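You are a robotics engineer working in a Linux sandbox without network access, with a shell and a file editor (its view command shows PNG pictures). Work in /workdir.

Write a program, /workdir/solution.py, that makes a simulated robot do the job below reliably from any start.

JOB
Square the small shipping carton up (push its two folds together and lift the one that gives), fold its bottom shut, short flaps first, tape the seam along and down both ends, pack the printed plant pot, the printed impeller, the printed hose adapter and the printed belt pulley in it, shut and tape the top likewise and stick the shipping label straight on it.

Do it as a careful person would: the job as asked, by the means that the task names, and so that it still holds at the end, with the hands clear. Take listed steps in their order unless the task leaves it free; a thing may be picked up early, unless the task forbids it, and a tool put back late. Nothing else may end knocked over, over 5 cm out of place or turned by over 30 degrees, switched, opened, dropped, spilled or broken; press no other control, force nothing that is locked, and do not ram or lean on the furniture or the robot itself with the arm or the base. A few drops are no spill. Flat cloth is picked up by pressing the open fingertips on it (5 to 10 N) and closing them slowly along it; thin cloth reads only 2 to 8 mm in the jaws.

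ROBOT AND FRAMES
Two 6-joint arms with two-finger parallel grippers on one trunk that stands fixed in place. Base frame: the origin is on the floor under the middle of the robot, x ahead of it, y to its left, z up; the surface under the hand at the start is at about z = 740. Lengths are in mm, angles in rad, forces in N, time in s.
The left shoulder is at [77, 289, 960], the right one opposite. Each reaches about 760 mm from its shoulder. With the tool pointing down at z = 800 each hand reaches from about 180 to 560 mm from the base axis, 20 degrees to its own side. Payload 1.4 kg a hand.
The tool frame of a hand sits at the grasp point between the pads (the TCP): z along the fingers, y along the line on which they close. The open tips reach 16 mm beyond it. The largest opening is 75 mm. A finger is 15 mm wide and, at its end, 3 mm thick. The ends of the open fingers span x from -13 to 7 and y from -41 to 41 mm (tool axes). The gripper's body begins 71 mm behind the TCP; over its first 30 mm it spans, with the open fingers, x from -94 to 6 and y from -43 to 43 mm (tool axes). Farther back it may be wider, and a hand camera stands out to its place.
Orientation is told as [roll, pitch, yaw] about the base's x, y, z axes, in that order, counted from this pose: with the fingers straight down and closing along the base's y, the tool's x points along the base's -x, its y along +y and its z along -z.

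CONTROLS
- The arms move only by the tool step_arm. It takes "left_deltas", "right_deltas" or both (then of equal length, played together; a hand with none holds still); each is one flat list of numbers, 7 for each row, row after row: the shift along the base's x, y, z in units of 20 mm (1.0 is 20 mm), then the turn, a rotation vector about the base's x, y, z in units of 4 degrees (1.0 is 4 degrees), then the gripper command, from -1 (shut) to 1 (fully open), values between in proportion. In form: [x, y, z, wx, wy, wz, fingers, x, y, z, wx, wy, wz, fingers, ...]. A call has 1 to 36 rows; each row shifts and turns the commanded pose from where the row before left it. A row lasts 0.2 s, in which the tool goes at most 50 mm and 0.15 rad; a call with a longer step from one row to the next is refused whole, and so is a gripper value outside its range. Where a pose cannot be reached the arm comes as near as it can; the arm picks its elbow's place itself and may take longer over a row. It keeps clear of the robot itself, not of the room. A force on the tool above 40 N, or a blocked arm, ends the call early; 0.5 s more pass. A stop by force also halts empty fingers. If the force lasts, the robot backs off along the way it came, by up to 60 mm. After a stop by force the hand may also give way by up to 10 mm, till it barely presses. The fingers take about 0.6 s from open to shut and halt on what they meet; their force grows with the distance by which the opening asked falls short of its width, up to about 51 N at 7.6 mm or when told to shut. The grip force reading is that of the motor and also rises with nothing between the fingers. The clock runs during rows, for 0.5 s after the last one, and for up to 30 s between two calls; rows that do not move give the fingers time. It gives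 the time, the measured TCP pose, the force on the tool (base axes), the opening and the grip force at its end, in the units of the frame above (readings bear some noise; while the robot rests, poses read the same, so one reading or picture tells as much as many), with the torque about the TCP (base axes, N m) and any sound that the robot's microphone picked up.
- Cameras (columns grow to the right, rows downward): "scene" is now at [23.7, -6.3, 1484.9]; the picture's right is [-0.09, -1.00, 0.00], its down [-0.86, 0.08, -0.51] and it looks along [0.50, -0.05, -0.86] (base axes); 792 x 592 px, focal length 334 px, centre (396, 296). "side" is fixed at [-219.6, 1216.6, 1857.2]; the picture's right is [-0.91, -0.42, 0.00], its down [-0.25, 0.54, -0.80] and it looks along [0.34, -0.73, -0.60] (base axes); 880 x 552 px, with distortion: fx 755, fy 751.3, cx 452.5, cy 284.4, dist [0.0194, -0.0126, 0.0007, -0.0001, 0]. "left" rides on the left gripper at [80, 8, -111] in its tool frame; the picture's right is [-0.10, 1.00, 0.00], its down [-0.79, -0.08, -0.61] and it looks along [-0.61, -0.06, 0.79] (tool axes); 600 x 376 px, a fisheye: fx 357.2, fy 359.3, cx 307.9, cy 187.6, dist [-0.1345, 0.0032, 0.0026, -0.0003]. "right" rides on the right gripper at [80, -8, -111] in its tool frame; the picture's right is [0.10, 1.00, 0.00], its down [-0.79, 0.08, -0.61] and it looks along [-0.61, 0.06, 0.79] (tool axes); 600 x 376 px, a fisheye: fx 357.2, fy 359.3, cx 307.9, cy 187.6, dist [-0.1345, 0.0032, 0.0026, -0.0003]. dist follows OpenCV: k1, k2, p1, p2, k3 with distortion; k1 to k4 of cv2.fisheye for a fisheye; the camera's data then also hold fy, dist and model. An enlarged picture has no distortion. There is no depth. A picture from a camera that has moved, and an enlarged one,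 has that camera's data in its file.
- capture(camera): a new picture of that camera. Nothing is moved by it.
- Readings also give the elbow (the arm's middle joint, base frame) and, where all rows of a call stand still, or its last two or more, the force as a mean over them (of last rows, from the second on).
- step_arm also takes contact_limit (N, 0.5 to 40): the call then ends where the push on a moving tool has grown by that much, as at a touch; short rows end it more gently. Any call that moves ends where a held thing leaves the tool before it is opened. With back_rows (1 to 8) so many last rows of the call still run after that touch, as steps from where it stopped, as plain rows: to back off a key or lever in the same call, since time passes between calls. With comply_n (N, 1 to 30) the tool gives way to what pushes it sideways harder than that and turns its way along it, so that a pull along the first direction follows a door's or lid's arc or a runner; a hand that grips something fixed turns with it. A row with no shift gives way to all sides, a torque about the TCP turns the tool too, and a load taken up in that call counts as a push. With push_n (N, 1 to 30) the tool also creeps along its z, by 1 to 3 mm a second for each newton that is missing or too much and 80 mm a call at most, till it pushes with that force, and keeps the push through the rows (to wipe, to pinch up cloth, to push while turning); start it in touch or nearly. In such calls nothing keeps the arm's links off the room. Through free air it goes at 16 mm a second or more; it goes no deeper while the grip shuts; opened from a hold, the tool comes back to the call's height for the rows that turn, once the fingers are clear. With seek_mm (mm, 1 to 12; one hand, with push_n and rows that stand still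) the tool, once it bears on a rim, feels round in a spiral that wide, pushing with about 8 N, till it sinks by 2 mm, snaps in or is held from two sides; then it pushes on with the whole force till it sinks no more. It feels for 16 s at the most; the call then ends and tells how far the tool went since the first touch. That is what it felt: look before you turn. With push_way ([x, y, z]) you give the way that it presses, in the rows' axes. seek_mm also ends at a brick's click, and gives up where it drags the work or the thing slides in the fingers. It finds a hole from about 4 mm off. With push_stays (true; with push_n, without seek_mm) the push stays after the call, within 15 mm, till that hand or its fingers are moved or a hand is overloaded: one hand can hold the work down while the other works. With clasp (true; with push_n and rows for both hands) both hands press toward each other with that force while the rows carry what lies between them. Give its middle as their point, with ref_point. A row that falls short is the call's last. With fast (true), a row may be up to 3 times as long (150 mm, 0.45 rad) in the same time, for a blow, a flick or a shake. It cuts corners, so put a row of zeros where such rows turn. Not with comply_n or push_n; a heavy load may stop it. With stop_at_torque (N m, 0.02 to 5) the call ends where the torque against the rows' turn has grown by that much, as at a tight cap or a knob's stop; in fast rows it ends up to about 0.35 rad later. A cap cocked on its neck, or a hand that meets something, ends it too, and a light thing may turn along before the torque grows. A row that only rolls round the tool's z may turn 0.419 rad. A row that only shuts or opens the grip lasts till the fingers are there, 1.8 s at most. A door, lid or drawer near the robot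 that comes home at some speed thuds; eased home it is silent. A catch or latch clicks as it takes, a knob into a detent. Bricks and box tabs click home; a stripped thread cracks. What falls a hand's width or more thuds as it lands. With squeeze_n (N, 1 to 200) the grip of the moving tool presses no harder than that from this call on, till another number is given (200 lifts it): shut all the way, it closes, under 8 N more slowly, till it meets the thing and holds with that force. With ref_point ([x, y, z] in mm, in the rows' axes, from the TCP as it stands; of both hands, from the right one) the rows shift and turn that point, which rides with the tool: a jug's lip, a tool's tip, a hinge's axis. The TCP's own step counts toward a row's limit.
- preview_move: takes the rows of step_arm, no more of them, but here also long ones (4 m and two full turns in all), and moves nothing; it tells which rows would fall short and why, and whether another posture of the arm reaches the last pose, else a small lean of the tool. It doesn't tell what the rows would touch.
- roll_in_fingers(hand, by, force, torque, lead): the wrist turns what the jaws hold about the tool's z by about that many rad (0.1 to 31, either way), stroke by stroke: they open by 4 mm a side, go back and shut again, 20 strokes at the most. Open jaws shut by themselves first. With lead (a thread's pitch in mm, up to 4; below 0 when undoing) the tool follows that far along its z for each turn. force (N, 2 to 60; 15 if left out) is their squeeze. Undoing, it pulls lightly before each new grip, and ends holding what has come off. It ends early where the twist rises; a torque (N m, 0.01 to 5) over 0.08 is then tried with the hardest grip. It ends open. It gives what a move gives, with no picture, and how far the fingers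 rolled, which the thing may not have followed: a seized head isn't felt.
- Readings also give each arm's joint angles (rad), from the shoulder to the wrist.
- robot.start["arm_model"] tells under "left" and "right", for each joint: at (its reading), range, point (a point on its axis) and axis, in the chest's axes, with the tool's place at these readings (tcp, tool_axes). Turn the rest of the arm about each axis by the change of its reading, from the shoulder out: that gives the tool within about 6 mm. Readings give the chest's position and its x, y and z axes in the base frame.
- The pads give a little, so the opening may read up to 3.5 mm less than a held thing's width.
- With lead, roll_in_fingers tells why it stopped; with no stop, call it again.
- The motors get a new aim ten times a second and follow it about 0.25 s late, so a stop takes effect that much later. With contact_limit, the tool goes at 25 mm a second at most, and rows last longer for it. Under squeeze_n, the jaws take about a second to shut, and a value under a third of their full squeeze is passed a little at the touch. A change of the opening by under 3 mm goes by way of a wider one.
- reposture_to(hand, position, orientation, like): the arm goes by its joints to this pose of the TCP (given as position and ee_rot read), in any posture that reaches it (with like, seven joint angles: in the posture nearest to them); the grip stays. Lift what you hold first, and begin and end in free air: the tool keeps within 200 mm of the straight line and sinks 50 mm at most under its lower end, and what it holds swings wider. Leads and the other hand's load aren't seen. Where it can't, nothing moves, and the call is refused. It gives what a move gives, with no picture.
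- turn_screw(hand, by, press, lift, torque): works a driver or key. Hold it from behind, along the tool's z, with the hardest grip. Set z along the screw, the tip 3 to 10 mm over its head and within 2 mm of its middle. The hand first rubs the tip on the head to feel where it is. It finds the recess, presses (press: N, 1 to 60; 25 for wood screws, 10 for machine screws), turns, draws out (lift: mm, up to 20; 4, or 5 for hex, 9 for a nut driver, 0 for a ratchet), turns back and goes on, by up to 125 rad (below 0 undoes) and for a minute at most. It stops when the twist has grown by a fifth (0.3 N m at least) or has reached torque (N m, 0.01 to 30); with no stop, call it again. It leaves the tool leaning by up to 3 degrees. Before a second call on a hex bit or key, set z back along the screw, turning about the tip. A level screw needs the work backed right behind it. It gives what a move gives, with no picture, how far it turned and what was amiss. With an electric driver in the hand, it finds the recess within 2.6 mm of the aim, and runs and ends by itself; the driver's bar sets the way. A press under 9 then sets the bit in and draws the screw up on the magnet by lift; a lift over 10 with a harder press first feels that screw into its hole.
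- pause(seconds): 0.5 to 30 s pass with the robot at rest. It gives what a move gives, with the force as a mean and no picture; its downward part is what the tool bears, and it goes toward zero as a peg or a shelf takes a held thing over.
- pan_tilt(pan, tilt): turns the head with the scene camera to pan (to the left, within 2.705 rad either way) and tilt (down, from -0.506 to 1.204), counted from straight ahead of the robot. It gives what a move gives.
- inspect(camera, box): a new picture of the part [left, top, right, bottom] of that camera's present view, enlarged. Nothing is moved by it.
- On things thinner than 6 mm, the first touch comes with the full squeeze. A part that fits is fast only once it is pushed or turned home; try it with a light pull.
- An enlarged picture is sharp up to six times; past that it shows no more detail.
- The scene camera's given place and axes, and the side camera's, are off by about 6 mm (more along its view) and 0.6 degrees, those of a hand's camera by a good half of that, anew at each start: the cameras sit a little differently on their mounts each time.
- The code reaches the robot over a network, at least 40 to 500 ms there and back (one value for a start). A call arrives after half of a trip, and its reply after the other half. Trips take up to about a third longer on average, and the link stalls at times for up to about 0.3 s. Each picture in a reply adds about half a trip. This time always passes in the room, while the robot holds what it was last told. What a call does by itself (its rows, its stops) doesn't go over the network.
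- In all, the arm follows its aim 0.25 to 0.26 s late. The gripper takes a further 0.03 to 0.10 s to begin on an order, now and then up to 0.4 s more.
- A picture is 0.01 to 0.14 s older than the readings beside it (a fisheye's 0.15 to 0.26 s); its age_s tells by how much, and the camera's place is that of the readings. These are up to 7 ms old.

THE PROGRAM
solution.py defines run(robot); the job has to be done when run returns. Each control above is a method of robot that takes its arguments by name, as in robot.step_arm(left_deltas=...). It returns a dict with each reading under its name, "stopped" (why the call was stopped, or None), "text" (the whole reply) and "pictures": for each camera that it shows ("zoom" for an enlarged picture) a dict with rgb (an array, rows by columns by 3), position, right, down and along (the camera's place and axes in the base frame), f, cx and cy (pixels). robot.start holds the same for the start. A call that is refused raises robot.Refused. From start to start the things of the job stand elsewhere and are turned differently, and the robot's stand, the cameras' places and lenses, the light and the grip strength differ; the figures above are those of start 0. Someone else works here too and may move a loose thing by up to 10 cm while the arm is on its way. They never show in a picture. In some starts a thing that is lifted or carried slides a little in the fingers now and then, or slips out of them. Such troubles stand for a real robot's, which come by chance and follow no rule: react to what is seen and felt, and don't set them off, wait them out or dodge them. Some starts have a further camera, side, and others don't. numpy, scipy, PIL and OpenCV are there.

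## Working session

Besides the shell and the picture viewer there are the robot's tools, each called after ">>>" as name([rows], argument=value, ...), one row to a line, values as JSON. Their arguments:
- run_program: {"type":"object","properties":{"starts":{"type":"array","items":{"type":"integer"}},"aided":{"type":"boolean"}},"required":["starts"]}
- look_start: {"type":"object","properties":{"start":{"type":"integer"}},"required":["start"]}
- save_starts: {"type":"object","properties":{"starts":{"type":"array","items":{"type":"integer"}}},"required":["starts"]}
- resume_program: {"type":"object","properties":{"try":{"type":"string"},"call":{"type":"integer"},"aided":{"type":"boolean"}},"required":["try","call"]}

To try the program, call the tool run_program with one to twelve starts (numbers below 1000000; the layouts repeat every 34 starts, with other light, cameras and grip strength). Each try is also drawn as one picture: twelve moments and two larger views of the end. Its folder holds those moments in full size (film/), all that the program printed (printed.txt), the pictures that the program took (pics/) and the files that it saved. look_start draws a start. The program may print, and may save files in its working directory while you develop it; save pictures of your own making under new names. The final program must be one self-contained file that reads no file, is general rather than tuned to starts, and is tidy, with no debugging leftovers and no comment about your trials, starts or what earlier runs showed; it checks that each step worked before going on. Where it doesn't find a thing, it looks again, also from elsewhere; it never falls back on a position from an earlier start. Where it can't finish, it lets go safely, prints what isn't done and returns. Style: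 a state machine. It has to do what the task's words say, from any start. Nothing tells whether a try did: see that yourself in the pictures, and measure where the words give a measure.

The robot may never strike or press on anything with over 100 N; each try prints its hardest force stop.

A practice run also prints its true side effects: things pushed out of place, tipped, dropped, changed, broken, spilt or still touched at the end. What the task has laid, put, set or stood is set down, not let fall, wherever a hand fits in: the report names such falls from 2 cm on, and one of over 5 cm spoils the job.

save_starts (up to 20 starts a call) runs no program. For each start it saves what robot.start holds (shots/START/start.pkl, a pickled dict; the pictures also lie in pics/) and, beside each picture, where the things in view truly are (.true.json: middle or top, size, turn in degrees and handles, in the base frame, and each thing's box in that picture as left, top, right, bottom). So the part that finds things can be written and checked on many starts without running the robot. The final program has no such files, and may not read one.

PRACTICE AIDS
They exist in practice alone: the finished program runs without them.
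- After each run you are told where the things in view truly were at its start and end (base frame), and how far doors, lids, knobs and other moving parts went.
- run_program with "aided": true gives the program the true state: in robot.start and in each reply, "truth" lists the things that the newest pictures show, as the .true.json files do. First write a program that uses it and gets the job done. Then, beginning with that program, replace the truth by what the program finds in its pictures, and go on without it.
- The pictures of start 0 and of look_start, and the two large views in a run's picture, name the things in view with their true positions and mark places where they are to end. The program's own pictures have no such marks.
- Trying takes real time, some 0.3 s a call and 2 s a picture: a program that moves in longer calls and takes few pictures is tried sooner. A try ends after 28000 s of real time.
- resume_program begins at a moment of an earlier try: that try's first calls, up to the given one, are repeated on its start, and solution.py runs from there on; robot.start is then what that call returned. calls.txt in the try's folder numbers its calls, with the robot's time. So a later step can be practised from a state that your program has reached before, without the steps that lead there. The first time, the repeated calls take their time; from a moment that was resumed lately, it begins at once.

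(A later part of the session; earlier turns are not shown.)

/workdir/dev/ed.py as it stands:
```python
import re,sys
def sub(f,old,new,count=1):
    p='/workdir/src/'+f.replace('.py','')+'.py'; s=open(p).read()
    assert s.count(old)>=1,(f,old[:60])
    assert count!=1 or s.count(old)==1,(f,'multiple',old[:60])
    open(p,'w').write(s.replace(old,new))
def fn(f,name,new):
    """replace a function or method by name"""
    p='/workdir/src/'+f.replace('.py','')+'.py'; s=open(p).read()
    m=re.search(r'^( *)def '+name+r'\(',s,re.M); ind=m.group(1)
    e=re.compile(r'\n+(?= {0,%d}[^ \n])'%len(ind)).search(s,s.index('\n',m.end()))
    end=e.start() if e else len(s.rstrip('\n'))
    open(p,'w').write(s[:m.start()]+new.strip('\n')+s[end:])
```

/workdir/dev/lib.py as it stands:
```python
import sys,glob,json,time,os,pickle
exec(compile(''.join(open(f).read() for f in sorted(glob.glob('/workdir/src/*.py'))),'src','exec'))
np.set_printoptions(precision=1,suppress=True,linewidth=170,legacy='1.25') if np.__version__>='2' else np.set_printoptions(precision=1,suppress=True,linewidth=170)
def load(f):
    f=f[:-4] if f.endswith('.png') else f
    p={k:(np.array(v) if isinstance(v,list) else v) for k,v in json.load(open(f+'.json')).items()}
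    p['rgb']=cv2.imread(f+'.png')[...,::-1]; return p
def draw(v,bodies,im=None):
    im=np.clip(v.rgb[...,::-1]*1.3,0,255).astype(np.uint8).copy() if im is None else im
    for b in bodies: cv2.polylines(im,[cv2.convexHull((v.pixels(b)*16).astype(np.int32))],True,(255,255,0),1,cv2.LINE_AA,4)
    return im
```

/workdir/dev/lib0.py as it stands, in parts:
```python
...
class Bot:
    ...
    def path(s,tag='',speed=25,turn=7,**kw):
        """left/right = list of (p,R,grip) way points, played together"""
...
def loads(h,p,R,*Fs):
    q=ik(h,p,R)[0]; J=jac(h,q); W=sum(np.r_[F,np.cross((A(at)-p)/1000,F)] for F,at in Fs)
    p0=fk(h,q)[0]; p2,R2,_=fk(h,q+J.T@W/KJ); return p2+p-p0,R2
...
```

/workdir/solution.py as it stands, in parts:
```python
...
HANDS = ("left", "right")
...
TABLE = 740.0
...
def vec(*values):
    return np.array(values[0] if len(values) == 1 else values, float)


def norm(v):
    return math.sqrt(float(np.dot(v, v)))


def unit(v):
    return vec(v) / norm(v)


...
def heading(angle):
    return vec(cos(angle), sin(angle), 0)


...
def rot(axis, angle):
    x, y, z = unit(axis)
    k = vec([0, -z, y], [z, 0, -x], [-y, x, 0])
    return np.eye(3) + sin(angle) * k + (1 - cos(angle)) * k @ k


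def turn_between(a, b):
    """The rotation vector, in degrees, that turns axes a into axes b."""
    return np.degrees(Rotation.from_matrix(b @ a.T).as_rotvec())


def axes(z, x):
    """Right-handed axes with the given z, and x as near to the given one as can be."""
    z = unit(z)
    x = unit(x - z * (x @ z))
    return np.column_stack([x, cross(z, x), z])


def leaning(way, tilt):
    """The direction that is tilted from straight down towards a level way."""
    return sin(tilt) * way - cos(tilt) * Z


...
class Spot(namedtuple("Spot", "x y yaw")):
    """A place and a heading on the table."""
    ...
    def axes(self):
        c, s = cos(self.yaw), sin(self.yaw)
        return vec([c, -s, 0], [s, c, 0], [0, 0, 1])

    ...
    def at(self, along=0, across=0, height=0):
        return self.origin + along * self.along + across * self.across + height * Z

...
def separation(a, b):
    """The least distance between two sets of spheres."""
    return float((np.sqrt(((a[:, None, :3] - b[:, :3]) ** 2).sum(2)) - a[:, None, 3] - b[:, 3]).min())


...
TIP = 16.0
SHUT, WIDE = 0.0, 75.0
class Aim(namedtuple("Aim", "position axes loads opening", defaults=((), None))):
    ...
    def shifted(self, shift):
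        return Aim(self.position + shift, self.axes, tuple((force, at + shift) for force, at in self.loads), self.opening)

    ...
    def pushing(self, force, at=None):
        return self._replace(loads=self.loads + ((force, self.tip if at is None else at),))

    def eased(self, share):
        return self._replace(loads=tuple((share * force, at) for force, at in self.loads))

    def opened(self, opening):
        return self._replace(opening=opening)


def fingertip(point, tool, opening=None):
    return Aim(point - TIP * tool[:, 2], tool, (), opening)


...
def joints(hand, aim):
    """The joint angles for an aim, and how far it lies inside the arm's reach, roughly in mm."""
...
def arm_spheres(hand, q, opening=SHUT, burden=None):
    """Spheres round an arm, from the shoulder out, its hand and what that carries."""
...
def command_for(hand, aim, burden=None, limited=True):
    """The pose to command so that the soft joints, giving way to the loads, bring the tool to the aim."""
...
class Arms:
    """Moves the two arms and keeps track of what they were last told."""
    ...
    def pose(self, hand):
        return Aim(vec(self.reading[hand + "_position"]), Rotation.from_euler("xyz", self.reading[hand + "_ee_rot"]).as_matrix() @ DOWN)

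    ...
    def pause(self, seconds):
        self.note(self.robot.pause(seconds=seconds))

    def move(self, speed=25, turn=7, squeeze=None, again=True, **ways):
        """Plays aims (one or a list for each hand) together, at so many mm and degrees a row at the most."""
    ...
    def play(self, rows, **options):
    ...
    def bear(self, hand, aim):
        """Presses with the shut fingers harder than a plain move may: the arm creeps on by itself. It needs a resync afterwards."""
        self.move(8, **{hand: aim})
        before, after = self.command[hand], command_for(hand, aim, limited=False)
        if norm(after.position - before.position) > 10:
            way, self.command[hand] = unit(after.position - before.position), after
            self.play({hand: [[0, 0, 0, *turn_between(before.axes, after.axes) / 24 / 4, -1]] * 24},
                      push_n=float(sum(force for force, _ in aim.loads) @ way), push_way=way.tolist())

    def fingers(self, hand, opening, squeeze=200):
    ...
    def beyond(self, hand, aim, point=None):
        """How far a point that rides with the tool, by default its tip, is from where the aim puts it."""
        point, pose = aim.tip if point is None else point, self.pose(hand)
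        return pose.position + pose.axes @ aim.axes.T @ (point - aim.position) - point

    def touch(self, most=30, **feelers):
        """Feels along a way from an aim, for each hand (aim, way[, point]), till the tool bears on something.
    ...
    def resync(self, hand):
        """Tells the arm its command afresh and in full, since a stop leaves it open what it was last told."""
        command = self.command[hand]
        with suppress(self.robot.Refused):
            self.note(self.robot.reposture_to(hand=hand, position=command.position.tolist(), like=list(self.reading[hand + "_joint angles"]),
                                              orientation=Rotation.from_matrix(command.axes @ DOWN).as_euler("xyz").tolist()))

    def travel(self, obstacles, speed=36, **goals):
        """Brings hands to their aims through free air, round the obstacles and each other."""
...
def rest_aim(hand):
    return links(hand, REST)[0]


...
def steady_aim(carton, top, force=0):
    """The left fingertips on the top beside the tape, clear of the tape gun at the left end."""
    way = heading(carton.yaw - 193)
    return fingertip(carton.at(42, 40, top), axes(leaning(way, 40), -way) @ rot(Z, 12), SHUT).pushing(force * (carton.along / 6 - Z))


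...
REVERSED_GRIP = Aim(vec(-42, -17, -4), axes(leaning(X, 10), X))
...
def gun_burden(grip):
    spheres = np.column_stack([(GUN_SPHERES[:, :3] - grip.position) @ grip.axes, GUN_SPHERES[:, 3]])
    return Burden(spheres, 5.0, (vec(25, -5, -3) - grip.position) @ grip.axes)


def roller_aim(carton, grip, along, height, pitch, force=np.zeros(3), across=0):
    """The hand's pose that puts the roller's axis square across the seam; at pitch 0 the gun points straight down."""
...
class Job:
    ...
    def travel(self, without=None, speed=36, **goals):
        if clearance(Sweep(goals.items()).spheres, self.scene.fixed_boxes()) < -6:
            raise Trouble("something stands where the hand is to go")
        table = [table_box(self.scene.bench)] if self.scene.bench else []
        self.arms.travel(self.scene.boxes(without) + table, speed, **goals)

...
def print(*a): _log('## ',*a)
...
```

```bash
cd /workdir && ./lg 101 | grep -v "tou |\|reach_rou\|resync\|lay_gun\|_gun" | sed 's/ w0.0//g;s/ w21..//g;s/ in [0-9].*//;s/ w[56][0-9]\..//g' | cut -c1-130 | head -75
```

```text
=== /workdir/runs/101_start14
resumed /workdir/runs/100_start14/snap_164_tape.pkl 0.0 tape
== tape call 164
   > fit_carton #165 477,-44,134 [] q0.95 | C 423,-98,866 y-46.0 t90
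#183 369s tape:686 tra |r 662,-204,1090 e3,0,9 F5,0,-2
   > refine_grip #185 lean [0.  6.4 0. ] roller [-10.4   0.4   0. ]
#186 373s tape:691 tap |r 643,-203,1033 e4,-1,0 F7,0,-4
#187 377s tape:693 pre |l 427,-1,917 e-2,4,-5 F-2,3,18 |r 621,-181,1028 e-23,14,3 F-5,-5,-6
#188 379s tape:693 pre |l 427,-1,917 e-2,4,-5 F-2,3,17 |r 606,-179,1051 e-2,4,0 F8,-6,-5
   ! heard: rip
#189 381s tape:693 pre |l 423,2,918 e-7,8,-4 F-3,4,19 |r 600,-179,1086 e-5,2,-3 F6,-7,-6
   ! heard: rip
#190 385s tape:694 tap |l 426,-1,916 e-3,5,-6 F2,-1,19 |r 604,-185,1098 e6,-3,2 F-4,-1,-5
#191 387s tape:695 tap |r 583,-161,1137 e6,0,1 F4,0,-3
   ! heard: rip
#192 392s tape:700 pre |r 580,-162,1111 e-11,-3,-16 F4,0,8
#193 393s tape:700 pre |r 579,-162,1109 e-8,1,-2 F3,-2,11
   ! heard: rip, rip
#194 396s tape:700 pre |r 541,-120,1115 e6,-2,5 F3,-2,9
#195 400s tape:704 tap |l 401,21,987 e-1,-1,-3 F0,-1,-2
#196 403s tape:705 tra |l 394,299,1221 e0,-1,2 F1,-1,3
   ! heard: rip, rip, rip
#197 408s tape:706 pre |r 450,-24,1139 e15,3,18 F2,1,7
#198 410s tape:706 pre |r 447,-22,1138 e4,0,-1 F-1,-2,2
   ! heard: rip, rip
#199 415s tape:706 pre |r 365,59,1121 e3,-4,5 F0,-3,6
   ! heard: rip, rip
#200 419s tape:706 pre |r 302,123,1082 e-1,-5,-2 F0,-3,7
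#201 426s tape:708 tap |r 242,188,1000 e1,3,4 F0,-1,-3
#202 429s tape:709 tra |l 466,32,959 e-1,1,3 F-3,3,-1
#205 434s tape:712 bea |l 479,17,916 e2,3,-2 F6,-4,8
   ! stopped in row 24 (left hand): the arm was blocked (hand on something outside); the commanded pose is now the measured one
##  tape: the move ended early: stopped in row 24 (left hand): the arm was blocked (hand on something outside); the commanded pose
== recover call 206
#208 444s draw_back:120 dra |l 466,27,956 e-11,8,-15 F-1,1,-2
#209 446s draw_back:120 dra |r 232,180,996 e-1,0,-26 F1,2,-9
#210 450s let_go:101 tra |l 385,307,1210 e-9,7,-10 F0,-2,-3
   ! heard: snap
#212 457s let_go:101 tra |r 394,-297,1205 e0,3,-15 F3,-2,-6
#220 475s let_go:107 tra |l 393,300,1221 e-1,0,1 F1,0,1 |r 394,-301,1218 e0,-1,-2 F3,0,6
== refold_long_flaps call 220
   > fit_carton #221 474,-40,136 [67.2] q0.95 | C 420,-94,866 y-44.0 t90
#222 478s refold_lon:647 tra |r 434,-135,988 e1,-2,1 F4,0,2
#223 483s refold_lon:648 ref |r 488,-79,925 e0,-3,4 F-7,-4,4
#224 486s hold_long_:628 tra |l 433,18,998 e1,1,1 F-10,6,-5
#225 488s hold_long_:629 hol |l 432,17,950 e0,0,-2 F4,-1,2
#226 491s hold_long_:630 hol |l 409,13,918 e-13,6,-4 F0,1,8
#227 493s hold_long_:632 hol |l 408,15,915 e-14,8,-7 F-1,2,19 |r 488,-79,928 e0,-3,3 F-5,-3,-1
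#228 495s hold_long_:635 hol |r 483,-105,988 e1,-1,2 F-11,-2,-6
#229 498s hold_long_:637 tra |r 395,-299,1223 e1,1,3 F1,1,4
== tape call 229
   > fit_carton #230 474,-40,136 [] q0.96 | C 420,-94,866 y-44.0 t90
#249 528s tape:686 tra |r 664,-194,1088 e5,2,8 F-11,2,-5
   > refine_grip #251 lean [0.  7.1 0. ] roller [-11.   -2.1   0. ]
#252 532s tape:691 tap |r 644,-195,1034 e4,-1,1 F4,-1,-5
#253 535s tape:693 pre |l 409,13,916 e-14,6,-6 F-2,3,19 |r 621,-172,1029 e-23,15,4 F4,-5,-6
#254 537s tape:693 pre |l 404,17,916 e-19,10,-6 F-3,2,21 |r 603,-170,1055 e-5,7,3 F18,-9,-6
   ! heard: rip
#255 540s tape:693 pre |l 395,26,916 e-28,19,-6 F-4,4,23 |r 591,-164,1092 e-10,8,-1 F6,-7,-5
#256 541s tape:693 pre |l 381,40,915 e-41,33,-7 F-5,4,26 |r 576,-155,1113 e-13,17,11 F10,-6,-2
##  tape: the roller did not bear on the carton
== recover call 256
   ! heard: rip
#258 544s let_go:95 let |l 373,51,912 e-49,44,-10 F-4,3,26
   ! heard: snap
#259 547s draw_back:120 dra |r 570,-160,1157 e4,-1,0 F11,-1,-3
#260 550s let_go:101 tra |r 396,-300,1228 e2,0,8 F2,0,-1
#268 568s let_go:107 tra |r 394,-301,1218 e1,-1,-1 F1,-2,1
== tape call 268
   > fit_carton #269 471,-42,135 [] q0.96 | C 415,-96,866 y-45.0 t90
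#286 595s tape:686 tra |r 661,-201,1079 e5,1,-1 F2,0,-5
   > refine_grip #288 lean [0. 6. 0.] roller [-11.6   0.5  -0. ]
#289 599s tape:691 tap |r 641,-200,1034 e4,-2,0 F12,-1,-6
#290 602s tape:693 pre |l 406,12,916 e-16,5,-6 F-4,4,19 |r 618,-176,1028 e-24,16,3 F8,-5,-4
#291 604s tape:693 pre |l 403,15,916 e-19,8,-6 F-3,3,21 |r 599,-174,1054 e-5,5,1 F15,-6,-4
```

```bash
cd /workdir && grep -h -o "blocked[^;]*" runs/*/log.txt | sort | uniq -c; grep -l "push_n" runs/*/solution.py | tr '\n' ' '; ./lg 101 "" "#201" | head -12; for r in 092 093 094 095 096; do grep -h -o "_PATCH=.*" runs/${r}_*/solution.py | cut -c1-100; done; cat > /tmp/t.py <<'EOF'
exec(open('/workdir/dev/lib.py').read())
for c in (Spot(477,-44,134),Spot(446,-80,138)):
  for top in (181,108):
    for w,tilt,al in ((-202,38,32),(-193,40,42),(-212,38,42),(-222,40,42),(-202,30,42)):
        way=heading(c.yaw+w); a=fingertip(c.at(al,40,top),axes(leaning(way,tilt),-way)@rot(Z,12),SHUT).pushing(18*(c.along/6-Z))
        l,u=command_for('left',a),command_for('left',a,limited=False)
        print(c,top,w,tilt,'%.0f %.0f'%(norm(l.position-a.position),norm(u.position-a.position)),'turn %.0f %.0f'%(norm(turn_between(a.axes,l.axes)),norm(turn_between(a.axes,u.axes))),u.position-l.position,np.degrees(joints('left',a)[0]))
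EOF
python3 /tmp/t.py
```

```text
      6 blocked
    141 blocked (hand on something outside)
runs/095_start0/solution.py runs/096_start0/solution.py runs/097_start14/solution.py runs/098_start14/solution.py runs/099_start14/solution.py runs/100_start14/solution.py runs/101_start14/solution.py === /workdir/runs/101_start14
#201 426s tape:708 tap |r 242,188,1000 e1,3,4 F0,-1,-3 w21.8
#202 429s tape:709 tra |l 466,32,959 e-1,1,3 F-3,3,-1 w0.0
#203 431s tape:710 tou |l 478,14,919 e1,0,5 F-1,0,0 w0.0
#204 432s tape:710 tou |l 479,13,918 e3,-2,9 F2,0,2 w0.0
#205 434s tape:712 bea |l 479,17,916 e2,3,-2 F6,-4,8 w0.0
   ! stopped in row 24 (left hand): the arm was blocked (hand on something outside); the commanded pose is now the measured one
##  tape: the move ended early: stopped in row 24 (left hand): the arm was blocked (hand on something outside); the commanded pose is now the measured one
== recover call 206
#208 444s draw_back:120 dra |l 466,27,956 e-11,8,-15 F-1,1,-2 w0.0
#209 446s draw_back:120 dra |r 232,180,996 e-1,0,-26 F1,2,-9 w21.8
#210 450s let_go:101 tra |l 385,307,1210 e-9,7,-10 F0,-2,-3 w0.0
Spot(x=477, y=-44, yaw=134) 181 -202 38 71 131 turn 14 27 [-39.   29.7 -36.3] [ 30.1  31.2  79.7  37.4  67.8 -43.5]
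Spot(x=477, y=-44, yaw=134) 181 -193 40 68 140 turn 13 29 [-47.5  34.4 -41.7] [ 30.9  25.7  89.5  28.3  72.4 -34.3]
Spot(x=477, y=-44, yaw=134) 181 -212 38 75 122 turn 15 26 [-30.   23.9 -28.6] [ 28.4  32.2  77.6  43.4  62.  -54.8]
Spot(x=477, y=-44, yaw=134) 181 -222 40 78 115 turn 16 24 [-22.2  19.4 -23.4] [ 26.6  35.4  72.4  50.3  55.6 -66.6]
Spot(x=477, y=-44, yaw=134) 181 -202 30 79 114 turn 16 24 [-22.5  17.5 -20.5] [ 31.7  35.3  70.3  49.5  72.8 -44.5]
Spot(x=477, y=-44, yaw=134) 108 -202 38 68 140 turn 13 27 [-49.3  36.4 -39.7] [ 30.1  35.4  90.2  22.7  67.8 -43.5]
Spot(x=477, y=-44, yaw=134) 108 -193 40 66 148 turn 12 29 [-57.2  40.7 -43.7] [ 30.9  30.9  99.2  13.4  72.4 -34.3]
Spot(x=477, y=-44, yaw=134) 108 -212 38 71 131 turn 14 26 [-40.2  30.7 -32.9] [ 28.4  36.1  88.4  28.7  62.  -54.8]
Spot(x=477, y=-44, yaw=134) 108 -222 40 73 124 turn 14 24 [-32.2  26.3 -28.7] [ 26.6  38.9  83.6  35.6  55.6 -66.6]
Spot(x=477, y=-44, yaw=134) 108 -202 30 74 123 turn 14 24 [-33.8  25.5 -26.6] [ 31.7  38.2  82.4  34.5  72.8 -44.5]
Spot(x=446, y=-80, yaw=138) 181 -202 38 69 136 turn 14 28 [-42.1  35.9 -39.2] [ 37.2  27.9  85.3  31.9  73.9 -33.7]
Spot(x=446, y=-80, yaw=138) 181 -193 40 67 143 turn 13 29 [-48.4  40.7 -43.5] [ 38.4  23.1  93.7  24.4  79.4 -24.8]
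Spot(x=446, y=-80, yaw=138) 181 -212 38 72 129 turn 14 27 [-35.7  31.2 -33.2] [ 35.4  27.8  84.9  35.9  67.4 -44.2]
Spot(x=446, y=-80, yaw=138) 181 -222 40 74 124 turn 15 26 [-30.3  27.7 -30. ] [ 33.4  29.7  82.2  40.1  60.2 -55. ]
Spot(x=446, y=-80, yaw=138) 181 -202 30 77 117 turn 16 25 [-24.9  21.5 -22.6] [ 38.5  32.2  75.5  44.8  77.6 -34.5]
Spot(x=446, y=-80, yaw=138) 108 -202 38 67 145 turn 12 28 [-51.6  43.5 -41.9] [ 37.2  32.6  95.4  17.1  73.9 -33.7]
Spot(x=446, y=-80, yaw=138) 108 -193 40 65 151 turn 12 29 [-57.3  47.9 -45. ] [ 38.4  28.7 103.1   9.4  79.4 -24.8]
Spot(x=446, y=-80, yaw=138) 108 -212 38 69 138 turn 13 27 [-45.2  38.6 -36.4] [ 35.4  32.4  95.2  21.1  67.4 -44.2]
Spot(x=446, y=-80, yaw=138) 108 -222 40 70 132 turn 14 26 [-39.7  35.  -33.8] [ 33.4  34.1  92.5  25.4  60.2 -55. ]
Spot(x=446, y=-80, yaw=138) 108 -202 30 73 126 turn 14 25 [-35.4  30.3 -27.9] [ 38.5  35.6  87.   29.8  77.6 -34.5]
```

```bash
cd /workdir && for r in 095 096; do grep -A28 "^_PATCH=" runs/${r}_*/solution.py | sed '/^_JOBLINE/,$d' | cut -c1-170;  ./lg $r | grep -v "tou |\|reach_rou\|resync" | sed 's/ w0.0//g;s/ in [0-9].*//' | cut -c1-150 | tail -32; done
```

```text
=== /workdir/runs/095_start0
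== {'push_n': 18, 'push_way': [0, 0, -1], 'push_stays': True}
pre t16.1 lead 43 err [-0.2  0.9 -1. ] rot [-0.  -0.3 -0. ] F [-4. -4.  6.]
  !! the move ended early: stopped in row 11 (right hand): the arm was blocked (hand on something outside); the com
== {'push_n': 18, 'push_way': [0, 0, -1]}
pre t31.4 lead 44 err [ 1.   0.2 -0.2] rot [-0.1 -0.2 -0. ] F [3. 1. 4.]
  !! the move ended early: stopped in row 11 (right hand): the arm was blocked (hand on something outside); the com
== {'comply_n': 30}
pre t46.8 lead 44 err [ 0.6  0.2 -0.8] rot [-0.  -0.2 -0.2] F [2. 1. 4.]
  !! the move ended early: stopped in row 11 (right hand): the arm was blocked (hand on something outside); the com
== {'contact_limit': 40}
pre t62.4 lead 44 err [ 0.4  0.7 -0.7] rot [-0.  -0.3  0.1] F [6. 2. 2.]
  !! the move ended early: stopped in row 11 (right hand): the arm was blocked (hand on something outside); the com
== {'fast': True}
pre t80.2 lead 43 err [-1.  -0.2 -0.4] rot [-0.1 -0.3  0.1] F [4. 2. 4.]
  !! the move ended early: stopped in row 11 (right hand): the arm was blocked (hand on something outside); the com
== {'stop_at_torque': 5}
pre t96.4 lead 42 err [-1.2 -0.9 -1. ] rot [-0.3  0.2 -0.1] F [2. 1. 5.]
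  !! the move ended early: stopped in row 11 (right hand): the arm was blocked (hand on something outside); the com
=== /workdir/runs/096_start0
== True lead 20
pre t17.6 lead 51 err [-1.3  0.1 -0.7] rot [-0.4  0.1  0.1] F [1. 0. 8.]
lead [-52.6 -29.4 -46.5]
press t22.3 lead 50 err [-3.  -2.1 -1.3] rot [-2.5  4.   0.1] F [-1. -0. 12.]
other t24.0 lead 50 err [-2.1 -3.9 -1.8] rot [-2.3  3.6 -0. ] F [ 2.  2. 15.]
paused t29.6 lead 48 err [-3.4 -3.  -2.3] rot [-1.7  2.5  0.1] F [ 1.  1. 14.]
lifted t31.7 lead 60 err [-39.3 -22.5 -39. ] rot [ 0.5 -0.8 -0.1] F [ 4.  2. -2.]
== True lead 1
pre t43.5 lead 52 err [ 0.6 -1.3 -0.4] rot [-0.   0.  -0.1] F [6. 4. 4.]
lead [-52.6 -29.4 -46.4]
press t44.5 lead 56 err [-1.7 -0.6  1.8] rot [-5.7  9.8  0. ] F [4. 1. 6.]
other t46.8 lead 54 err [-1.5 -1.2  1.3] rot [-4.6  7.9  0. ] F [ 6.  2. 10.]
paused t52.4 lead 54 err [-1.4 -1.7  1. ] rot [-4.7  8.   0. ] F [ 2.  1. 10.]
lifted t54.5 lead 23 err [-15.4  -8.2 -14.8] rot [ 0.   0.  -0.1] F [ 4.  1. -2.]
== True down 20
pre t66.3 lead 52 err [ 0.6 -0.6 -0.9] rot [ 0.1 -0.1 -0. ] F [1. 2. 4.]
lead [-52.6 -29.4 -46.5]
press t71.6 lead 109 err [4.4 2.7 2.1] rot [ 0.7 -1.2 -0.1] F [1. 0. 0.]
other t73.3 lead 106 err [1.5 1.3 0.3] rot [ 0.4 -0.5 -0.1] F [ 0. -0. -0.]
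paused t79.0 lead 105 err [1.5 1.2 0.3] rot [ 0.3 -0.5 -0.1] F [ 1.  0. -0.]
lifted t81.6 lead 96 err [83.8 45.5 32.2] rot [  9.4 -17.3  -0.1] F [ 5.  3. -2.]
== False lead 20
pre t92.5 lead 51 err [-0.2 -2.1 -1.2] rot [-0.3 -0.   0.1] F [-3. -2.  7.]
lead [-52.6 -29.4 -46.5]
press t97.1 lead 50 err [-2.9 -3.2 -1.6] rot [-2.6  4.3  0.1] F [-2. -2. 13.]
other t98.8 lead 50 err [-2.9 -3.  -1.5] rot [-2.6  4.3  0.1] F [-2. -2. 14.]
paused t104.5 lead 50 err [-2.9 -3.  -1.5] rot [-2.6  4.3  0.1] F [-2. -2. 13.]
lifted t106.6 lead 52 err [-33.4 -19.7 -34.1] rot [ 0.1 -0.1 -0.1] F [ 2.  1. -3.]
```

```bash
cd /workdir && tail -42 runs/096_start0/solution.py; ls dev
```

```text
    """The right fingertips on the label's middle line."""
    way = heading(label.yaw - 50)
    return fingertip(label.at(along, 0, height), axes(leaning(way, 35), -way), SHUT).pushing(-force * Z)



MOST_LEAD=1000
class Opt:
    def __init__(s,r): s.r=r; s.o={}; s.Refused=r.Refused; s.start=r.start
    def __getattr__(s,n): return getattr(s.r,n)
    def step_arm(s,**k):
        o,s.o=s.o,{}
        return s.r.step_arm(**k,**o)
def run(robot):
    np.set_printoptions(precision=1,suppress=True,linewidth=170)
    robot=Opt(robot); arms=Arms(robot); out=open('log.txt','w')
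    def rep(h,tag,text=False):
        c=arms.command[h]; p=arms.pose(h)
        print(tag,'t%.1f lead %.0f'%(arms.reading['time_s'],norm(c.position-p.position)),'err',arms.beyond(h,arms.aim[h]),'rot',turn_between(arms.aim[h].axes,p.axes),'F',np.round(arms.reading[h+'_wrist_force']),file=out,flush=True)
        if text: print('     ',' / '.join(l for l in arms.reading['text'].split('\n') if not l.startswith(('left_','right_','chest','head','time')))[:420],file=out,flush=True)
    arms.travel([],**{h:rest_aim(h).opened(SHUT) for h in HANDS})
    h='right'; P=(560,-20); tilt=40
    for stays,mode,rows in ((True,'lead',20),(True,'lead',1),(True,'down',20),(False,'lead',20)):
        way=outward(h,vec(*P,0)); 
        def aim(z): return fingertip(vec(*P,TABLE+z),axes(leaning(way,tilt),-way),SHUT)
        try:
            arms.travel([],**{h:aim(50)}); arms.resync(h); z=20-arms.touch(**{h:(aim(20),-Z)})[h]
            print('==',stays,mode,rows,file=out)
            arms.move(8,**{h:aim(z).pushing(-6*Z)}); rep(h,'pre')
            full=command_for(h,aim(z).pushing(-15*Z)); c=arms.command[h]; lead=full.position-c.position; print('lead',lead,file=out)
            w=unit(lead) if mode=='lead' else -Z
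            shift=lead-(lead@w)*w; turn=turn_between(c.axes,full.axes)
            n=max(rows,int(norm(turn)/8)+1)
            arms.note(robot.step_arm(right_deltas=[float(v) for v in [*shift/n/20,*turn/n/4,-1]*n],push_n=float(15*-w[2]),push_way=w.tolist(),push_stays=stays))
            arms.command[h]=Aim(c.position+shift,full.axes)
            rep(h,'press',True)
            arms.move(10,left=rest_aim('left').shifted(vec(0,10,0))); arms.move(10,left=rest_aim('left')); rep(h,'other')
            arms.pause(5); rep(h,'paused')
            arms.move(15,**{h:[aim(z),aim(z+40)]}); rep(h,'lifted',True)
        except Trouble as t:
            print('  !!',str(t)[:110],file=out,flush=True)
        with suppress(Trouble): arms.move(15,**{h:aim(60)}); arms.resync(h)
allscenes.py
col.py
dry.py
e1.py
e2.py
e3.py
e4.py
e5.py
e6.py
e7.py
e8.py
e8base.py
ed.py
grip2.py
harness.py
kin0.py
l1.py
lib.py
lib0.py
maps.py
mont.py
ortho.py
p1.py
pic.py
plans.py
plate.py
post.py
prev.py
prev2.py
s_clasp.py
s_far.py
s_far2.py
s_gun.py
s_lab.py
s_pinch.py
s_q.py
s_slot.py
s_steady.py
scenes.pkl
survey.py
t1.py
t2.py
t3.py
t4.py
t5.py
t6.py
t_kin.py
tab.py
tp.py
truth0.py
tv.py
why.py
why2.py
```

```bash
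cd /workdir && cat > dev/e9.py <<'EOF'

def run(robot):
    np.set_printoptions(precision=1,suppress=True,linewidth=170)
    arms=Arms(robot); out=open('log.txt','w')
    def rep(h,tag,text=False):
        c=arms.command[h]; p=arms.pose(h)
        print(tag,'t%.1f lead %.0f'%(arms.reading['time_s'],norm(c.position-p.position)),'err',arms.beyond(h,arms.aim[h]),'rot',turn_between(arms.aim[h].axes,p.axes),'F',np.round(arms.reading[h+'_wrist_force']),file=out,flush=True)
        if text: print('     ',' / '.join(l for l in arms.reading['text'].split('\n') if not l.startswith(('left_','right_','chest','head','time')))[:220],file=out,flush=True)
    arms.travel([],**{h:rest_aim(h).opened(SHUT) for h in HANDS})
    h='left'; P=(470,0); tilt=40; way=heading(-57)
    def aim(z): return fingertip(vec(*P,TABLE+z),axes(leaning(way,tilt),-way)@rot(Z,12),SHUT)
    for F,mode in ((18,'now'),(18,'long'),(18,'noturn'),(18,'first'),(15,'now'),(18,'small'),(18,'half')):
        try:
            arms.travel([],**{h:aim(50)}); arms.resync(h); z=20-arms.touch(**{h:(aim(20),-Z)})[h]
            print('==',F,mode,file=out)
            a=aim(z).pushing(F*(heading(135)/6-Z))
            arms.move(8,**{h:a.eased(.35) if mode=='small' else a}); rep(h,'pre')
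            c=arms.command[h]; full=command_for(h,a,limited=False); lead=full.position-c.position; w=unit(lead); turn=turn_between(c.axes,full.axes)
            print('lead',lead,'turn %.0f of %.0f'%(norm(turn),norm(turn_between(a.axes,full.axes))),'push %.1f'%(a.loads[0][0]@w),file=out)
            o=dict(push_n=float(a.loads[0][0]@w),push_way=w.tolist()); arms.command[h]=full
            R=lambda n,s=1:[[0,0,0,*turn*s/n/4,-1]]*n
            rows={'now':R(24),'long':R(36),'noturn':R(24,0),'first':R(20)+R(16,0),'small':R(24)+R(12,0),'half':R(24,.5)}[mode]
            arms.play({h:rows},**o); rep(h,'press',True)
            arms.pause(2); rep(h,'paused')
            arms.move(15,**{h:[aim(z),aim(z+40)]}); rep(h,'lifted')
        except Trouble as t:
            print('  !!',str(t)[:110],file=out,flush=True); rep(h,'after',True)
        with suppress(Trouble): arms.move(15,**{h:aim(80)}); arms.resync(h)
EOF
cat src/00*.py src/10*.py src/30*.py src/40*.py dev/e9.py > solution.py
```

```text
(no output)
```

>>> run_program(starts=[0], aided=true)

```text
start 0: the program ran to its end; ended at 121 s after 53 calls; force stops 0; side effects: none; picture: runs/102_start0/film.png
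truly, at the start (base frame, mm): small shipping carton middle [407.0, -21.0, 742.0], turned -72.0 degrees; printed plant pot middle [387.0, 366.0, 764.0], turned 66.0 degrees; small shipping carton inside top [364.0, -34.0, 818.0], turned -72.0 degrees; printed impeller middle [389.0, 205.0, 753.0], turned 149.0 degrees; printed hose adapter middle [301.0, -304.0, 759.0], turned -127.0 degrees; printed belt pulley middle [286.0, -426.0, 751.0], turned -105.0 degrees; shipping label middle [524.0, 278.0, 815.0], turned -57.0 degrees; small shipping carton back bottom flap middle [368.0, -191.0, 751.0], turned to 0.0 degrees (shut 90.0, open 0.0); small shipping carton front bottom flap middle [322.0, -48.0, 742.0], turned to 0.0 degrees (shut 90.0, open 0.0); small shipping carton left bottom flap middle [315.0, -13.0, 748.0], turned to 0.0 degrees (shut 90.0, open 0.0); small shipping carton back wall middle [453.0, -163.0, 751.0], turned to 178.0 degrees (shut 90.0, open 0.0); small shipping carton left wall middle [396.0, 13.0, 748.0], turned to 2.0 degrees (shut 90.0, open 0.0); small shipping carton left top flap middle [477.0, 39.0, 748.0], turned to 0.0 degrees (shut 90.0, open 0.0); small shipping carton back top flap middle [537.0, -136.0, 751.0], turned to 0.0 degrees (shut 90.0, open 0.0); small shipping carton front top flap middle [491.0, 7.0, 742.0], turned to 0.0 degrees (shut 90.0, open 0.0); label feeder middle [546.0, 292.0, 777.0], turned -57.0 degrees
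truly, at the end (base frame, mm): small shipping carton middle [381.0, 2.0, 742.0], turned -73.0 degrees; printed plant pot middle [387.0, 366.0, 764.0], turned 66.0 degrees; small shipping carton inside top [339.0, -11.0, 818.0], turned -73.0 degrees; printed impeller middle [389.0, 205.0, 753.0], turned 149.0 degrees; printed hose adapter middle [301.0, -304.0, 759.0], turned -127.0 degrees; printed belt pulley middle [286.0, -426.0, 751.0], turned -105.0 degrees; shipping label middle [524.0, 278.0, 815.0], turned -57.0 degrees; small shipping carton front top flap middle [466.0, 29.0, 742.0], turned to 0.0 degrees (shut 90.0, open 0.0); small shipping carton left top flap middle [452.0, 61.0, 748.0], turned to 0.4 degrees (shut 90.0, open 0.0); small shipping carton left wall middle [371.0, 36.0, 748.0], turned to 2.0 degrees (shut 90.0, open 0.0); small shipping carton back top flap middle [510.0, -115.0, 751.0], turned to 0.0 degrees (shut 90.0, open 0.0); small shipping carton back wall middle [425.0, -141.0, 751.0], turned to 178.0 degrees (shut 90.0, open 0.0); small shipping carton left bottom flap middle [290.0, 11.0, 748.0], turned to 0.0 degrees (shut 90.0, open 0.0); small shipping carton front bottom flap middle [296.0, -24.0, 742.0], turned to 0.1 degrees (shut 90.0, open 0.0); small shipping carton back bottom flap middle [341.0, -167.0, 751.0], turned to 0.0 degrees (shut 90.0, open 0.0); leaflet middle [717.0, -33.0, 873.0], turned -86.0 degrees
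truly, parts that move: small shipping carton back bottom flap turns from 90 (shut) to 0 (open) degrees: 0 at the start, 0 to 0 on the way, 0 at the end; small shipping carton front bottom flap turns from 90 (shut) to 0 (open) degrees: 0 at the start, 0 to 0.1 on the way, 0.1 at the end; small shipping carton left bottom flap turns from 90 (shut) to 0 (open) degrees: 0 at the start, 0 to 0 on the way, 0 at the end; small shipping carton back wall turns from 90 (shut) to 0 (open) degrees: 178 at the start, 178 to 178 on the way, 178 at the end; small shipping carton left wall turns from 90 (shut) to 0 (open) degrees: 2 at the start, 2 to 2 on the way, 2 at the end; small shipping carton left top flap turns from 90 (shut) to 0 (open) degrees: 0 at the start, 0 to 0.4 on the way, 0.4 at the end; small shipping carton back top flap turns from 90 (shut) to 0 (open) degrees: 0 at the start, 0 to 0 on the way, 0 at the end; small shipping carton front top flap turns from 90 (shut) to 0 (open) degrees: 0 at the start, 0 to 0 on the way, 0 at the end
```

```bash
cd /workdir && cat runs/102_start0/log.txt
```

```text
== 18 now
pre t12.5 lead 65 err [ 3.3 -1.2 -2. ] rot [-0.  -0.7  0.1] F [ 4. -3.  4.]
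lead [-67.2  49.7 -45.1] turn 18 of 29 push 11.2
  !! the move ended early: stopped in row 24 (left hand): the arm was blocked (hand on something outside); the comm
after t18.4 lead 0 err [ 0. -0.  0.] rot [0. 0. 0.] F [-2.  0.  2.]
      left joints allow a turn about the tool's z of: [1.396, -2.618] / stops so far: 1 / stopped in row 24 (left hand): the arm was blocked (hand on something outside); the commanded pose is now the measured one
== 18 long
pre t27.0 lead 64 err [ 1.7 -2.1 -2.1] rot [-0.1 -0.6 -0. ] F [ 4. -1.  7.]
lead [-67.2  49.7 -45.1] turn 18 of 29 push 11.2
  !! the move ended early: stopped in row 36 (left hand): the arm was blocked (hand on something outside); the comm
after t35.4 lead 0 err [ 0. -0.  0.] rot [0. 0. 0.] F [0. 0. 0.]
      left joints allow a turn about the tool's z of: [1.396, -2.618] / stops so far: 2 / stopped in row 36 (left hand): the arm was blocked (hand on something outside); the commanded pose is now the measured one
== 18 noturn
pre t44.0 lead 63 err [ 1.3 -0.3 -1.9] rot [ 0.1 -0.2  0.1] F [ 3. -2.  6.]
lead [-67.2  49.6 -45.1] turn 18 of 29 push 11.2
press t49.4 lead 132 err [-19.3  16.2  -4.5] rot [-5.1 -8.1 -0.5] F [ 1. -1. 15.]
      left joints allow a turn about the tool's z of: [1.571, -2.618] / stops so far: 2
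paused t52.1 lead 132 err [-19.2  16.1  -4.2] rot [-5.1 -8.1 -0.5] F [ 0. -1. 14.]
lifted t55.5 lead 13 err [13.2 -8.5  7.5] rot [-10.3 -13.6  -1. ] F [-1.  0. -7.]
== 18 first
pre t63.9 lead 63 err [ 1.7 -0.9 -1.9] rot [-0.1 -0.6  0.2] F [ 5. -1.  4.]
lead [-67.2  49.6 -45.1] turn 18 of 29 push 11.2
  !! the move ended early: stopped in row 36 (left hand): the arm was blocked (hand on something outside); the comm
after t72.2 lead 0 err [0. 0. 0.] rot [0. 0. 0.] F [ 1. -1.  2.]
      left joints allow a turn about the tool's z of: [1.571, -2.618] / stops so far: 3 / stopped in row 36 (left hand): the arm was blocked (hand on something outside); the commanded pose is now the measured one
== 15 now
pre t80.6 lead 62 err [ 1.4 -0.5 -1.9] rot [-0.2 -0.6 -0. ] F [ 4. -4.  4.]
lead [-48.8  36.2 -35.7] turn 13 of 24 push 9.7
  !! the move ended early: stopped in row 24 (left hand): the arm was blocked (hand on something outside); the comm
after t86.5 lead 0 err [ 0. -0.  0.] rot [0. 0. 0.] F [-0.  0. -1.]
      left joints allow a turn about the tool's z of: [1.396, -2.618] / stops so far: 4 / stopped in row 24 (left hand): the arm was blocked (hand on something outside); the commanded pose is now the measured one
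== 18 small
pre t94.9 lead 58 err [ 1.8 -1.6 -1.5] rot [-0.1 -0.6 -0. ] F [ 4. -2.  3.]
lead [-71.3  52.7 -48.9] turn 19 of 29 push 11.3
  !! the move ended early: stopped in row 36 (left hand): the arm was blocked (hand on something outside); the comm
after t103.2 lead 0 err [ 0. -0.  0.] rot [0. 0. 0.] F [ 0. -0.  0.]
      left joints allow a turn about the tool's z of: [1.396, -2.618] / stops so far: 5 / stopped in row 36 (left hand): the arm was blocked (hand on something outside); the commanded pose is now the measured one
== 18 half
pre t112.9 lead 62 err [-0.  -1.8 -3.4] rot [ 0.2 -0.4 -0.1] F [-1.  1.  6.]
lead [-67.1  49.6 -45.1] turn 17 of 29 push 11.2
  !! the move ended early: stopped in row 24 (left hand): the arm was blocked (hand on something outside); the comm
after t118.8 lead 0 err [0. 0. 0.] rot [0. 0. 0.] F [ 1. -1.  0.]
      left joints allow a turn about the tool's z of: [1.396, -2.618] / stops so far: 6 / stopped in row 24 (left hand): the arm was blocked (hand on something outside); the commanded pose is now the measured one
```

```bash
cd /workdir && cat > /tmp/e.py <<'EOF'
import sys
sys.path.insert(0,'/workdir/dev')
from ed import *
sub('30_arms','''        self.move(8, **{hand: aim})
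        before, after = self.command[hand], command_for(hand, aim, limited=False)
        if norm(after.position - before.position) > 10:
            way, self.command[hand] = unit(after.position - before.position), after
            self.play({hand: [[0, 0, 0, *turn_between(before.axes, after.axes) / 24 / 4, -1]] * 24},
                      push_n=float(sum(force for force, _ in aim.loads) @ way), push_way=way.tolist())
''','''        full, first = command_for(hand, aim, limited=False), aim
        for _ in range(3):              # the creep only shifts the command, so the tool starts as much steeper as it will then give way
            tool = full.axes @ command_for(hand, first).axes.T @ first.axes
            first = aim._replace(position=aim.tip - TIP * tool[:, 2], axes=tool)
        self.move(8, 4, **{hand: [aim.eased(.15), first]})
        creep = full.position - self.command[hand].position
        if norm(creep) > 10:
            self.play({hand: [[0] * 6 + [-1]] * 24}, push_n=float(sum(force for force, _ in aim.loads) @ unit(creep)), push_way=unit(creep).tolist())
            self.aim[hand], self.command[hand] = aim, full
''')
EOF
python3 /tmp/e.py; cat > /tmp/t.py <<'EOF'
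exec(open('/workdir/dev/lib.py').read())
G=REVERSED_GRIP; B=gun_burden(G); hand='left'
sp=lambda h,x,b=None:arm_spheres(h,joints(h,x)[0],22*(h=='right'),b)
for c in (Spot(477,-44,134),Spot(477,-44,138),Spot(446,-80,138),Spot(514,-140,138)):
  for top in (181,108):
    aim=steady_aim(c,top,18)
    full, first = command_for(hand, aim, limited=False), aim
    for _ in range(3):
        tool = full.axes @ command_for(hand, first).axes.T @ first.axes
        first = aim._replace(position=aim.tip - TIP * tool[:, 2], axes=tool)
    c1=command_for(hand,first); r=roller_aim(c,G,140,top-15,48+top/10).shifted(20*c.along+14*Z); R=sp('right',command_for('right',r,B))
    print(c,top,'tilt %.0f'%np.degrees(np.arccos(-first.axes[2,2])),'lead %.0f'%norm(c1.position-first.position),'creep',full.position-c1.position,'res turn %.1f'%norm(turn_between(c1.axes,full.axes)),'clear',[round(separation(sp(hand,x),R)) for x in (aim,c1,full)],'real',round(separation(sp(hand,first),sp('right',r,B))),'reach',round(joints(hand,c1)[1]))
EOF
python3 /tmp/t.py; python3 - <<'EOF'
s=open('/workdir/dev/e9.py').read()
a=s.index("    for F,mode in"); 
s=s[:a]+'''    for F,k in ((18,6),(18,9),(18,100),(15,9),(21,9)):
        try:
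            arms.travel([],**{h:aim(50)}); arms.resync(h); z=20-arms.touch(**{h:(aim(20),-Z)})[h]
            print('==',F,k,file=out)
            a=aim(z).pushing(F*(heading(135)/k-Z))
            arms.bear(h,a); rep(h,'press')
            arms.pause(2); rep(h,'paused')
            arms.move(15,**{h:[aim(z),aim(z+40)]}); rep(h,'lifted')
        except Trouble as t:
            print('  !!',str(t)[:110],file=out,flush=True); rep(h,'after',True)
        with suppress(Trouble): arms.move(15,**{h:aim(80)}); arms.resync(h)
'''
open('/workdir/dev/e9.py','w').write(s.replace('P=(470,0)','P=(440,-30)'))
EOF
cat src/00*.py src/10*.py src/30*.py src/40*.py dev/e9.py > solution.py
```

```text
Spot(x=477, y=-44, yaw=134) 181 tilt 29 lead 82 creep [-43.   27.5 -34.5] res turn 0.9 clear [7, -31, -9] real -10 reach 61
Spot(x=477, y=-44, yaw=134) 108 tilt 28 lead 78 creep [-53.2  34.6 -38.5] res turn 0.3 clear [26, -2, 16] real 19 reach 83
Spot(x=477, y=-44, yaw=138) 181 tilt 28 lead 82 creep [-44.4  28.8 -35.8] res turn 0.9 clear [24, -8, 8] real -19 reach 65
Spot(x=477, y=-44, yaw=138) 108 tilt 27 lead 78 creep [-54.6  35.8 -39.6] res turn 0.3 clear [42, 14, 32] real 17 reach 87
Spot(x=446, y=-80, yaw=138) 181 tilt 28 lead 82 creep [-42.6  34.1 -37.1] res turn 0.9 clear [49, 22, 36] real -5 reach 69
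Spot(x=446, y=-80, yaw=138) 108 tilt 26 lead 77 creep [-52.3  42.1 -40.7] res turn 0.3 clear [64, 39, 54] real 26 reach 91
Spot(x=514, y=-140, yaw=138) 181 tilt 26 lead 77 creep [-46.9  39.1 -57.1] res turn 0.5 clear [38, -4, 23] real -20 reach -28
Spot(x=514, y=-140, yaw=138) 108 tilt 24 lead 74 creep [-60.7  50.1 -58. ] res turn 0.3 clear [63, -4, 26] real -17 reach -12
```

>>> run_program(starts=[0], aided=true)

```text
start 0: the program ran to its end; ended at 100 s after 47 calls; force stops 0; side effects: none; picture: runs/103_start0/film.png
truly, at the start (base frame, mm): small shipping carton middle [407.0, -21.0, 742.0], turned -72.0 degrees; printed plant pot middle [387.0, 366.0, 764.0], turned 66.0 degrees; small shipping carton inside top [364.0, -34.0, 818.0], turned -72.0 degrees; printed impeller middle [389.0, 205.0, 753.0], turned 149.0 degrees; printed hose adapter middle [301.0, -304.0, 759.0], turned -127.0 degrees; printed belt pulley middle [286.0, -426.0, 751.0], turned -105.0 degrees; shipping label middle [524.0, 278.0, 815.0], turned -57.0 degrees; small shipping carton back bottom flap middle [368.0, -191.0, 751.0], turned to 0.0 degrees (shut 90.0, open 0.0); small shipping carton front bottom flap middle [322.0, -48.0, 742.0], turned to 0.0 degrees (shut 90.0, open 0.0); small shipping carton left bottom flap middle [315.0, -13.0, 748.0], turned to 0.0 degrees (shut 90.0, open 0.0); small shipping carton back wall middle [453.0, -163.0, 751.0], turned to 178.0 degrees (shut 90.0, open 0.0); small shipping carton left wall middle [396.0, 13.0, 748.0], turned to 2.0 degrees (shut 90.0, open 0.0); small shipping carton left top flap middle [477.0, 39.0, 748.0], turned to 0.0 degrees (shut 90.0, open 0.0); small shipping carton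 back top flap middle [537.0, -136.0, 751.0], turned to 0.0 degrees (shut 90.0, open 0.0); small shipping carton front top flap middle [491.0, 7.0, 742.0], turned to 0.0 degrees (shut 90.0, open 0.0); label feeder middle [546.0, 292.0, 777.0], turned -57.0 degrees
truly, at the end (base frame, mm): small shipping carton middle [399.0, -13.0, 742.0], turned -71.0 degrees; printed plant pot middle [387.0, 366.0, 764.0], turned 66.0 degrees; small shipping carton inside top [357.0, -27.0, 818.0], turned -71.0 degrees; printed impeller middle [389.0, 205.0, 753.0], turned 149.0 degrees; printed hose adapter middle [301.0, -304.0, 759.0], turned -127.0 degrees; printed belt pulley middle [286.0, -426.0, 751.0], turned -105.0 degrees; shipping label middle [524.0, 278.0, 815.0], turned -57.0 degrees; small shipping carton left wall middle [388.0, 21.0, 748.0], turned to 2.0 degrees (shut 90.0, open 0.0); small shipping carton front top flap middle [483.0, 17.0, 742.0], turned to 0.1 degrees (shut 90.0, open 0.0); small shipping carton left top flap middle [468.0, 48.0, 748.0], turned to 0.0 degrees (shut 90.0, open 0.0); small shipping carton front bottom flap middle [315.0, -42.0, 742.0], turned to 0.0 degrees (shut 90.0, open 0.0); small shipping carton left bottom flap middle [307.0, -7.0, 748.0], turned to 0.0 degrees (shut 90.0, open 0.0); small shipping carton back wall middle [448.0, -154.0, 751.0], turned to 178.0 degrees (shut 90.0, open 0.0); small shipping carton back top flap middle [532.0, -125.0, 751.0], turned to 0.0 degrees (shut 90.0, open 0.0); small shipping carton back bottom flap middle [364.0, -183.0, 751.0], turned to 0.0 degrees (shut 90.0, open 0.0); leaflet middle [717.0, -33.0, 873.0], turned -86.0 degrees
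truly, parts that move: small shipping carton back bottom flap turns from 90 (shut) to 0 (open) degrees: 0 at the start, 0 to 0 on the way, 0 at the end; small shipping carton front bottom flap turns from 90 (shut) to 0 (open) degrees: 0 at the start, 0 to 0 on the way, 0 at the end; small shipping carton left bottom flap turns from 90 (shut) to 0 (open) degrees: 0 at the start, 0 to 0 on the way, 0 at the end; small shipping carton back wall turns from 90 (shut) to 0 (open) degrees: 178 at the start, 178 to 178 on the way, 178 at the end; small shipping carton left wall turns from 90 (shut) to 0 (open) degrees: 2 at the start, 2 to 2 on the way, 2 at the end; small shipping carton left top flap turns from 90 (shut) to 0 (open) degrees: 0 at the start, 0 to 0 on the way, 0 at the end; small shipping carton back top flap turns from 90 (shut) to 0 (open) degrees: 0 at the start, 0 to 0 on the way, 0 at the end; small shipping carton front top flap turns from 90 (shut) to 0 (open) degrees: 0 at the start, 0 to 0.1 on the way, 0.1 at the end
```

```bash
cd /workdir && cat runs/103_start0/log.txt
```

```text
== 18 6
  !! the move ended early: stopped in row 24 (left hand): the arm was blocked (hand on something outside); the comm
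after t19.9 lead 0 err [0. 0. 0.] rot [0. 0. 0.] F [ 1. -0.  2.]
      left joints allow a turn about the tool's z of: [1.571, -2.618] / stops so far: 1 / stopped in row 24 (left hand): the arm was blocked (hand on something outside); the commanded pose is now the measured one
== 18 9
press t35.0 lead 141 err [-6.2  5.2 -8.6] rot [4.5 5.1 0.8] F [ 2. -3. 15.]
paused t37.6 lead 141 err [-6.3  5.1 -8.5] rot [4.5 5.1 0.7] F [ 3. -3. 15.]
lifted t41.1 lead 21 err [ 15.  -13.4   6.2] rot [0.3 0.2 0. ] F [-0.  1. -2.]
== 18 100
press t55.9 lead 127 err [-6.5  3.1 -7.5] rot [3.2 3.8 0.3] F [ 2. -2. 18.]
paused t58.5 lead 127 err [-5.9  3.6 -7.4] rot [3.2 3.8 0.4] F [ 2. -1. 16.]
lifted t61.8 lead 15 err [11.1 -9.2  4.6] rot [0.1 0.3 0.3] F [-0.  0. -3.]
== 15 9
press t76.5 lead 117 err [-6.8  5.1 -6.3] rot [2.1 2.3 0.5] F [ 2. -3. 14.]
paused t79.1 lead 117 err [-7.   5.1 -6.4] rot [2.1 2.4 0.5] F [ 2. -3. 14.]
lifted t82.2 lead 5 err [ 3.7 -3.   1.1] rot [0.2 0.4 0.2] F [-0. -1. -1.]
== 21 9
  !! the move ended early: stopped in row 24 (left hand): the arm was blocked (hand on something outside); the comm
after t97.7 lead 0 err [0. 0. 0.] rot [0. 0. 0.] F [ 1. -0.  1.]
      left joints allow a turn about the tool's z of: [1.571, -2.618] / stops so far: 2 / stopped in row 24 (left hand): the arm was blocked (hand on something outside); the commanded pose is now the measured one
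```

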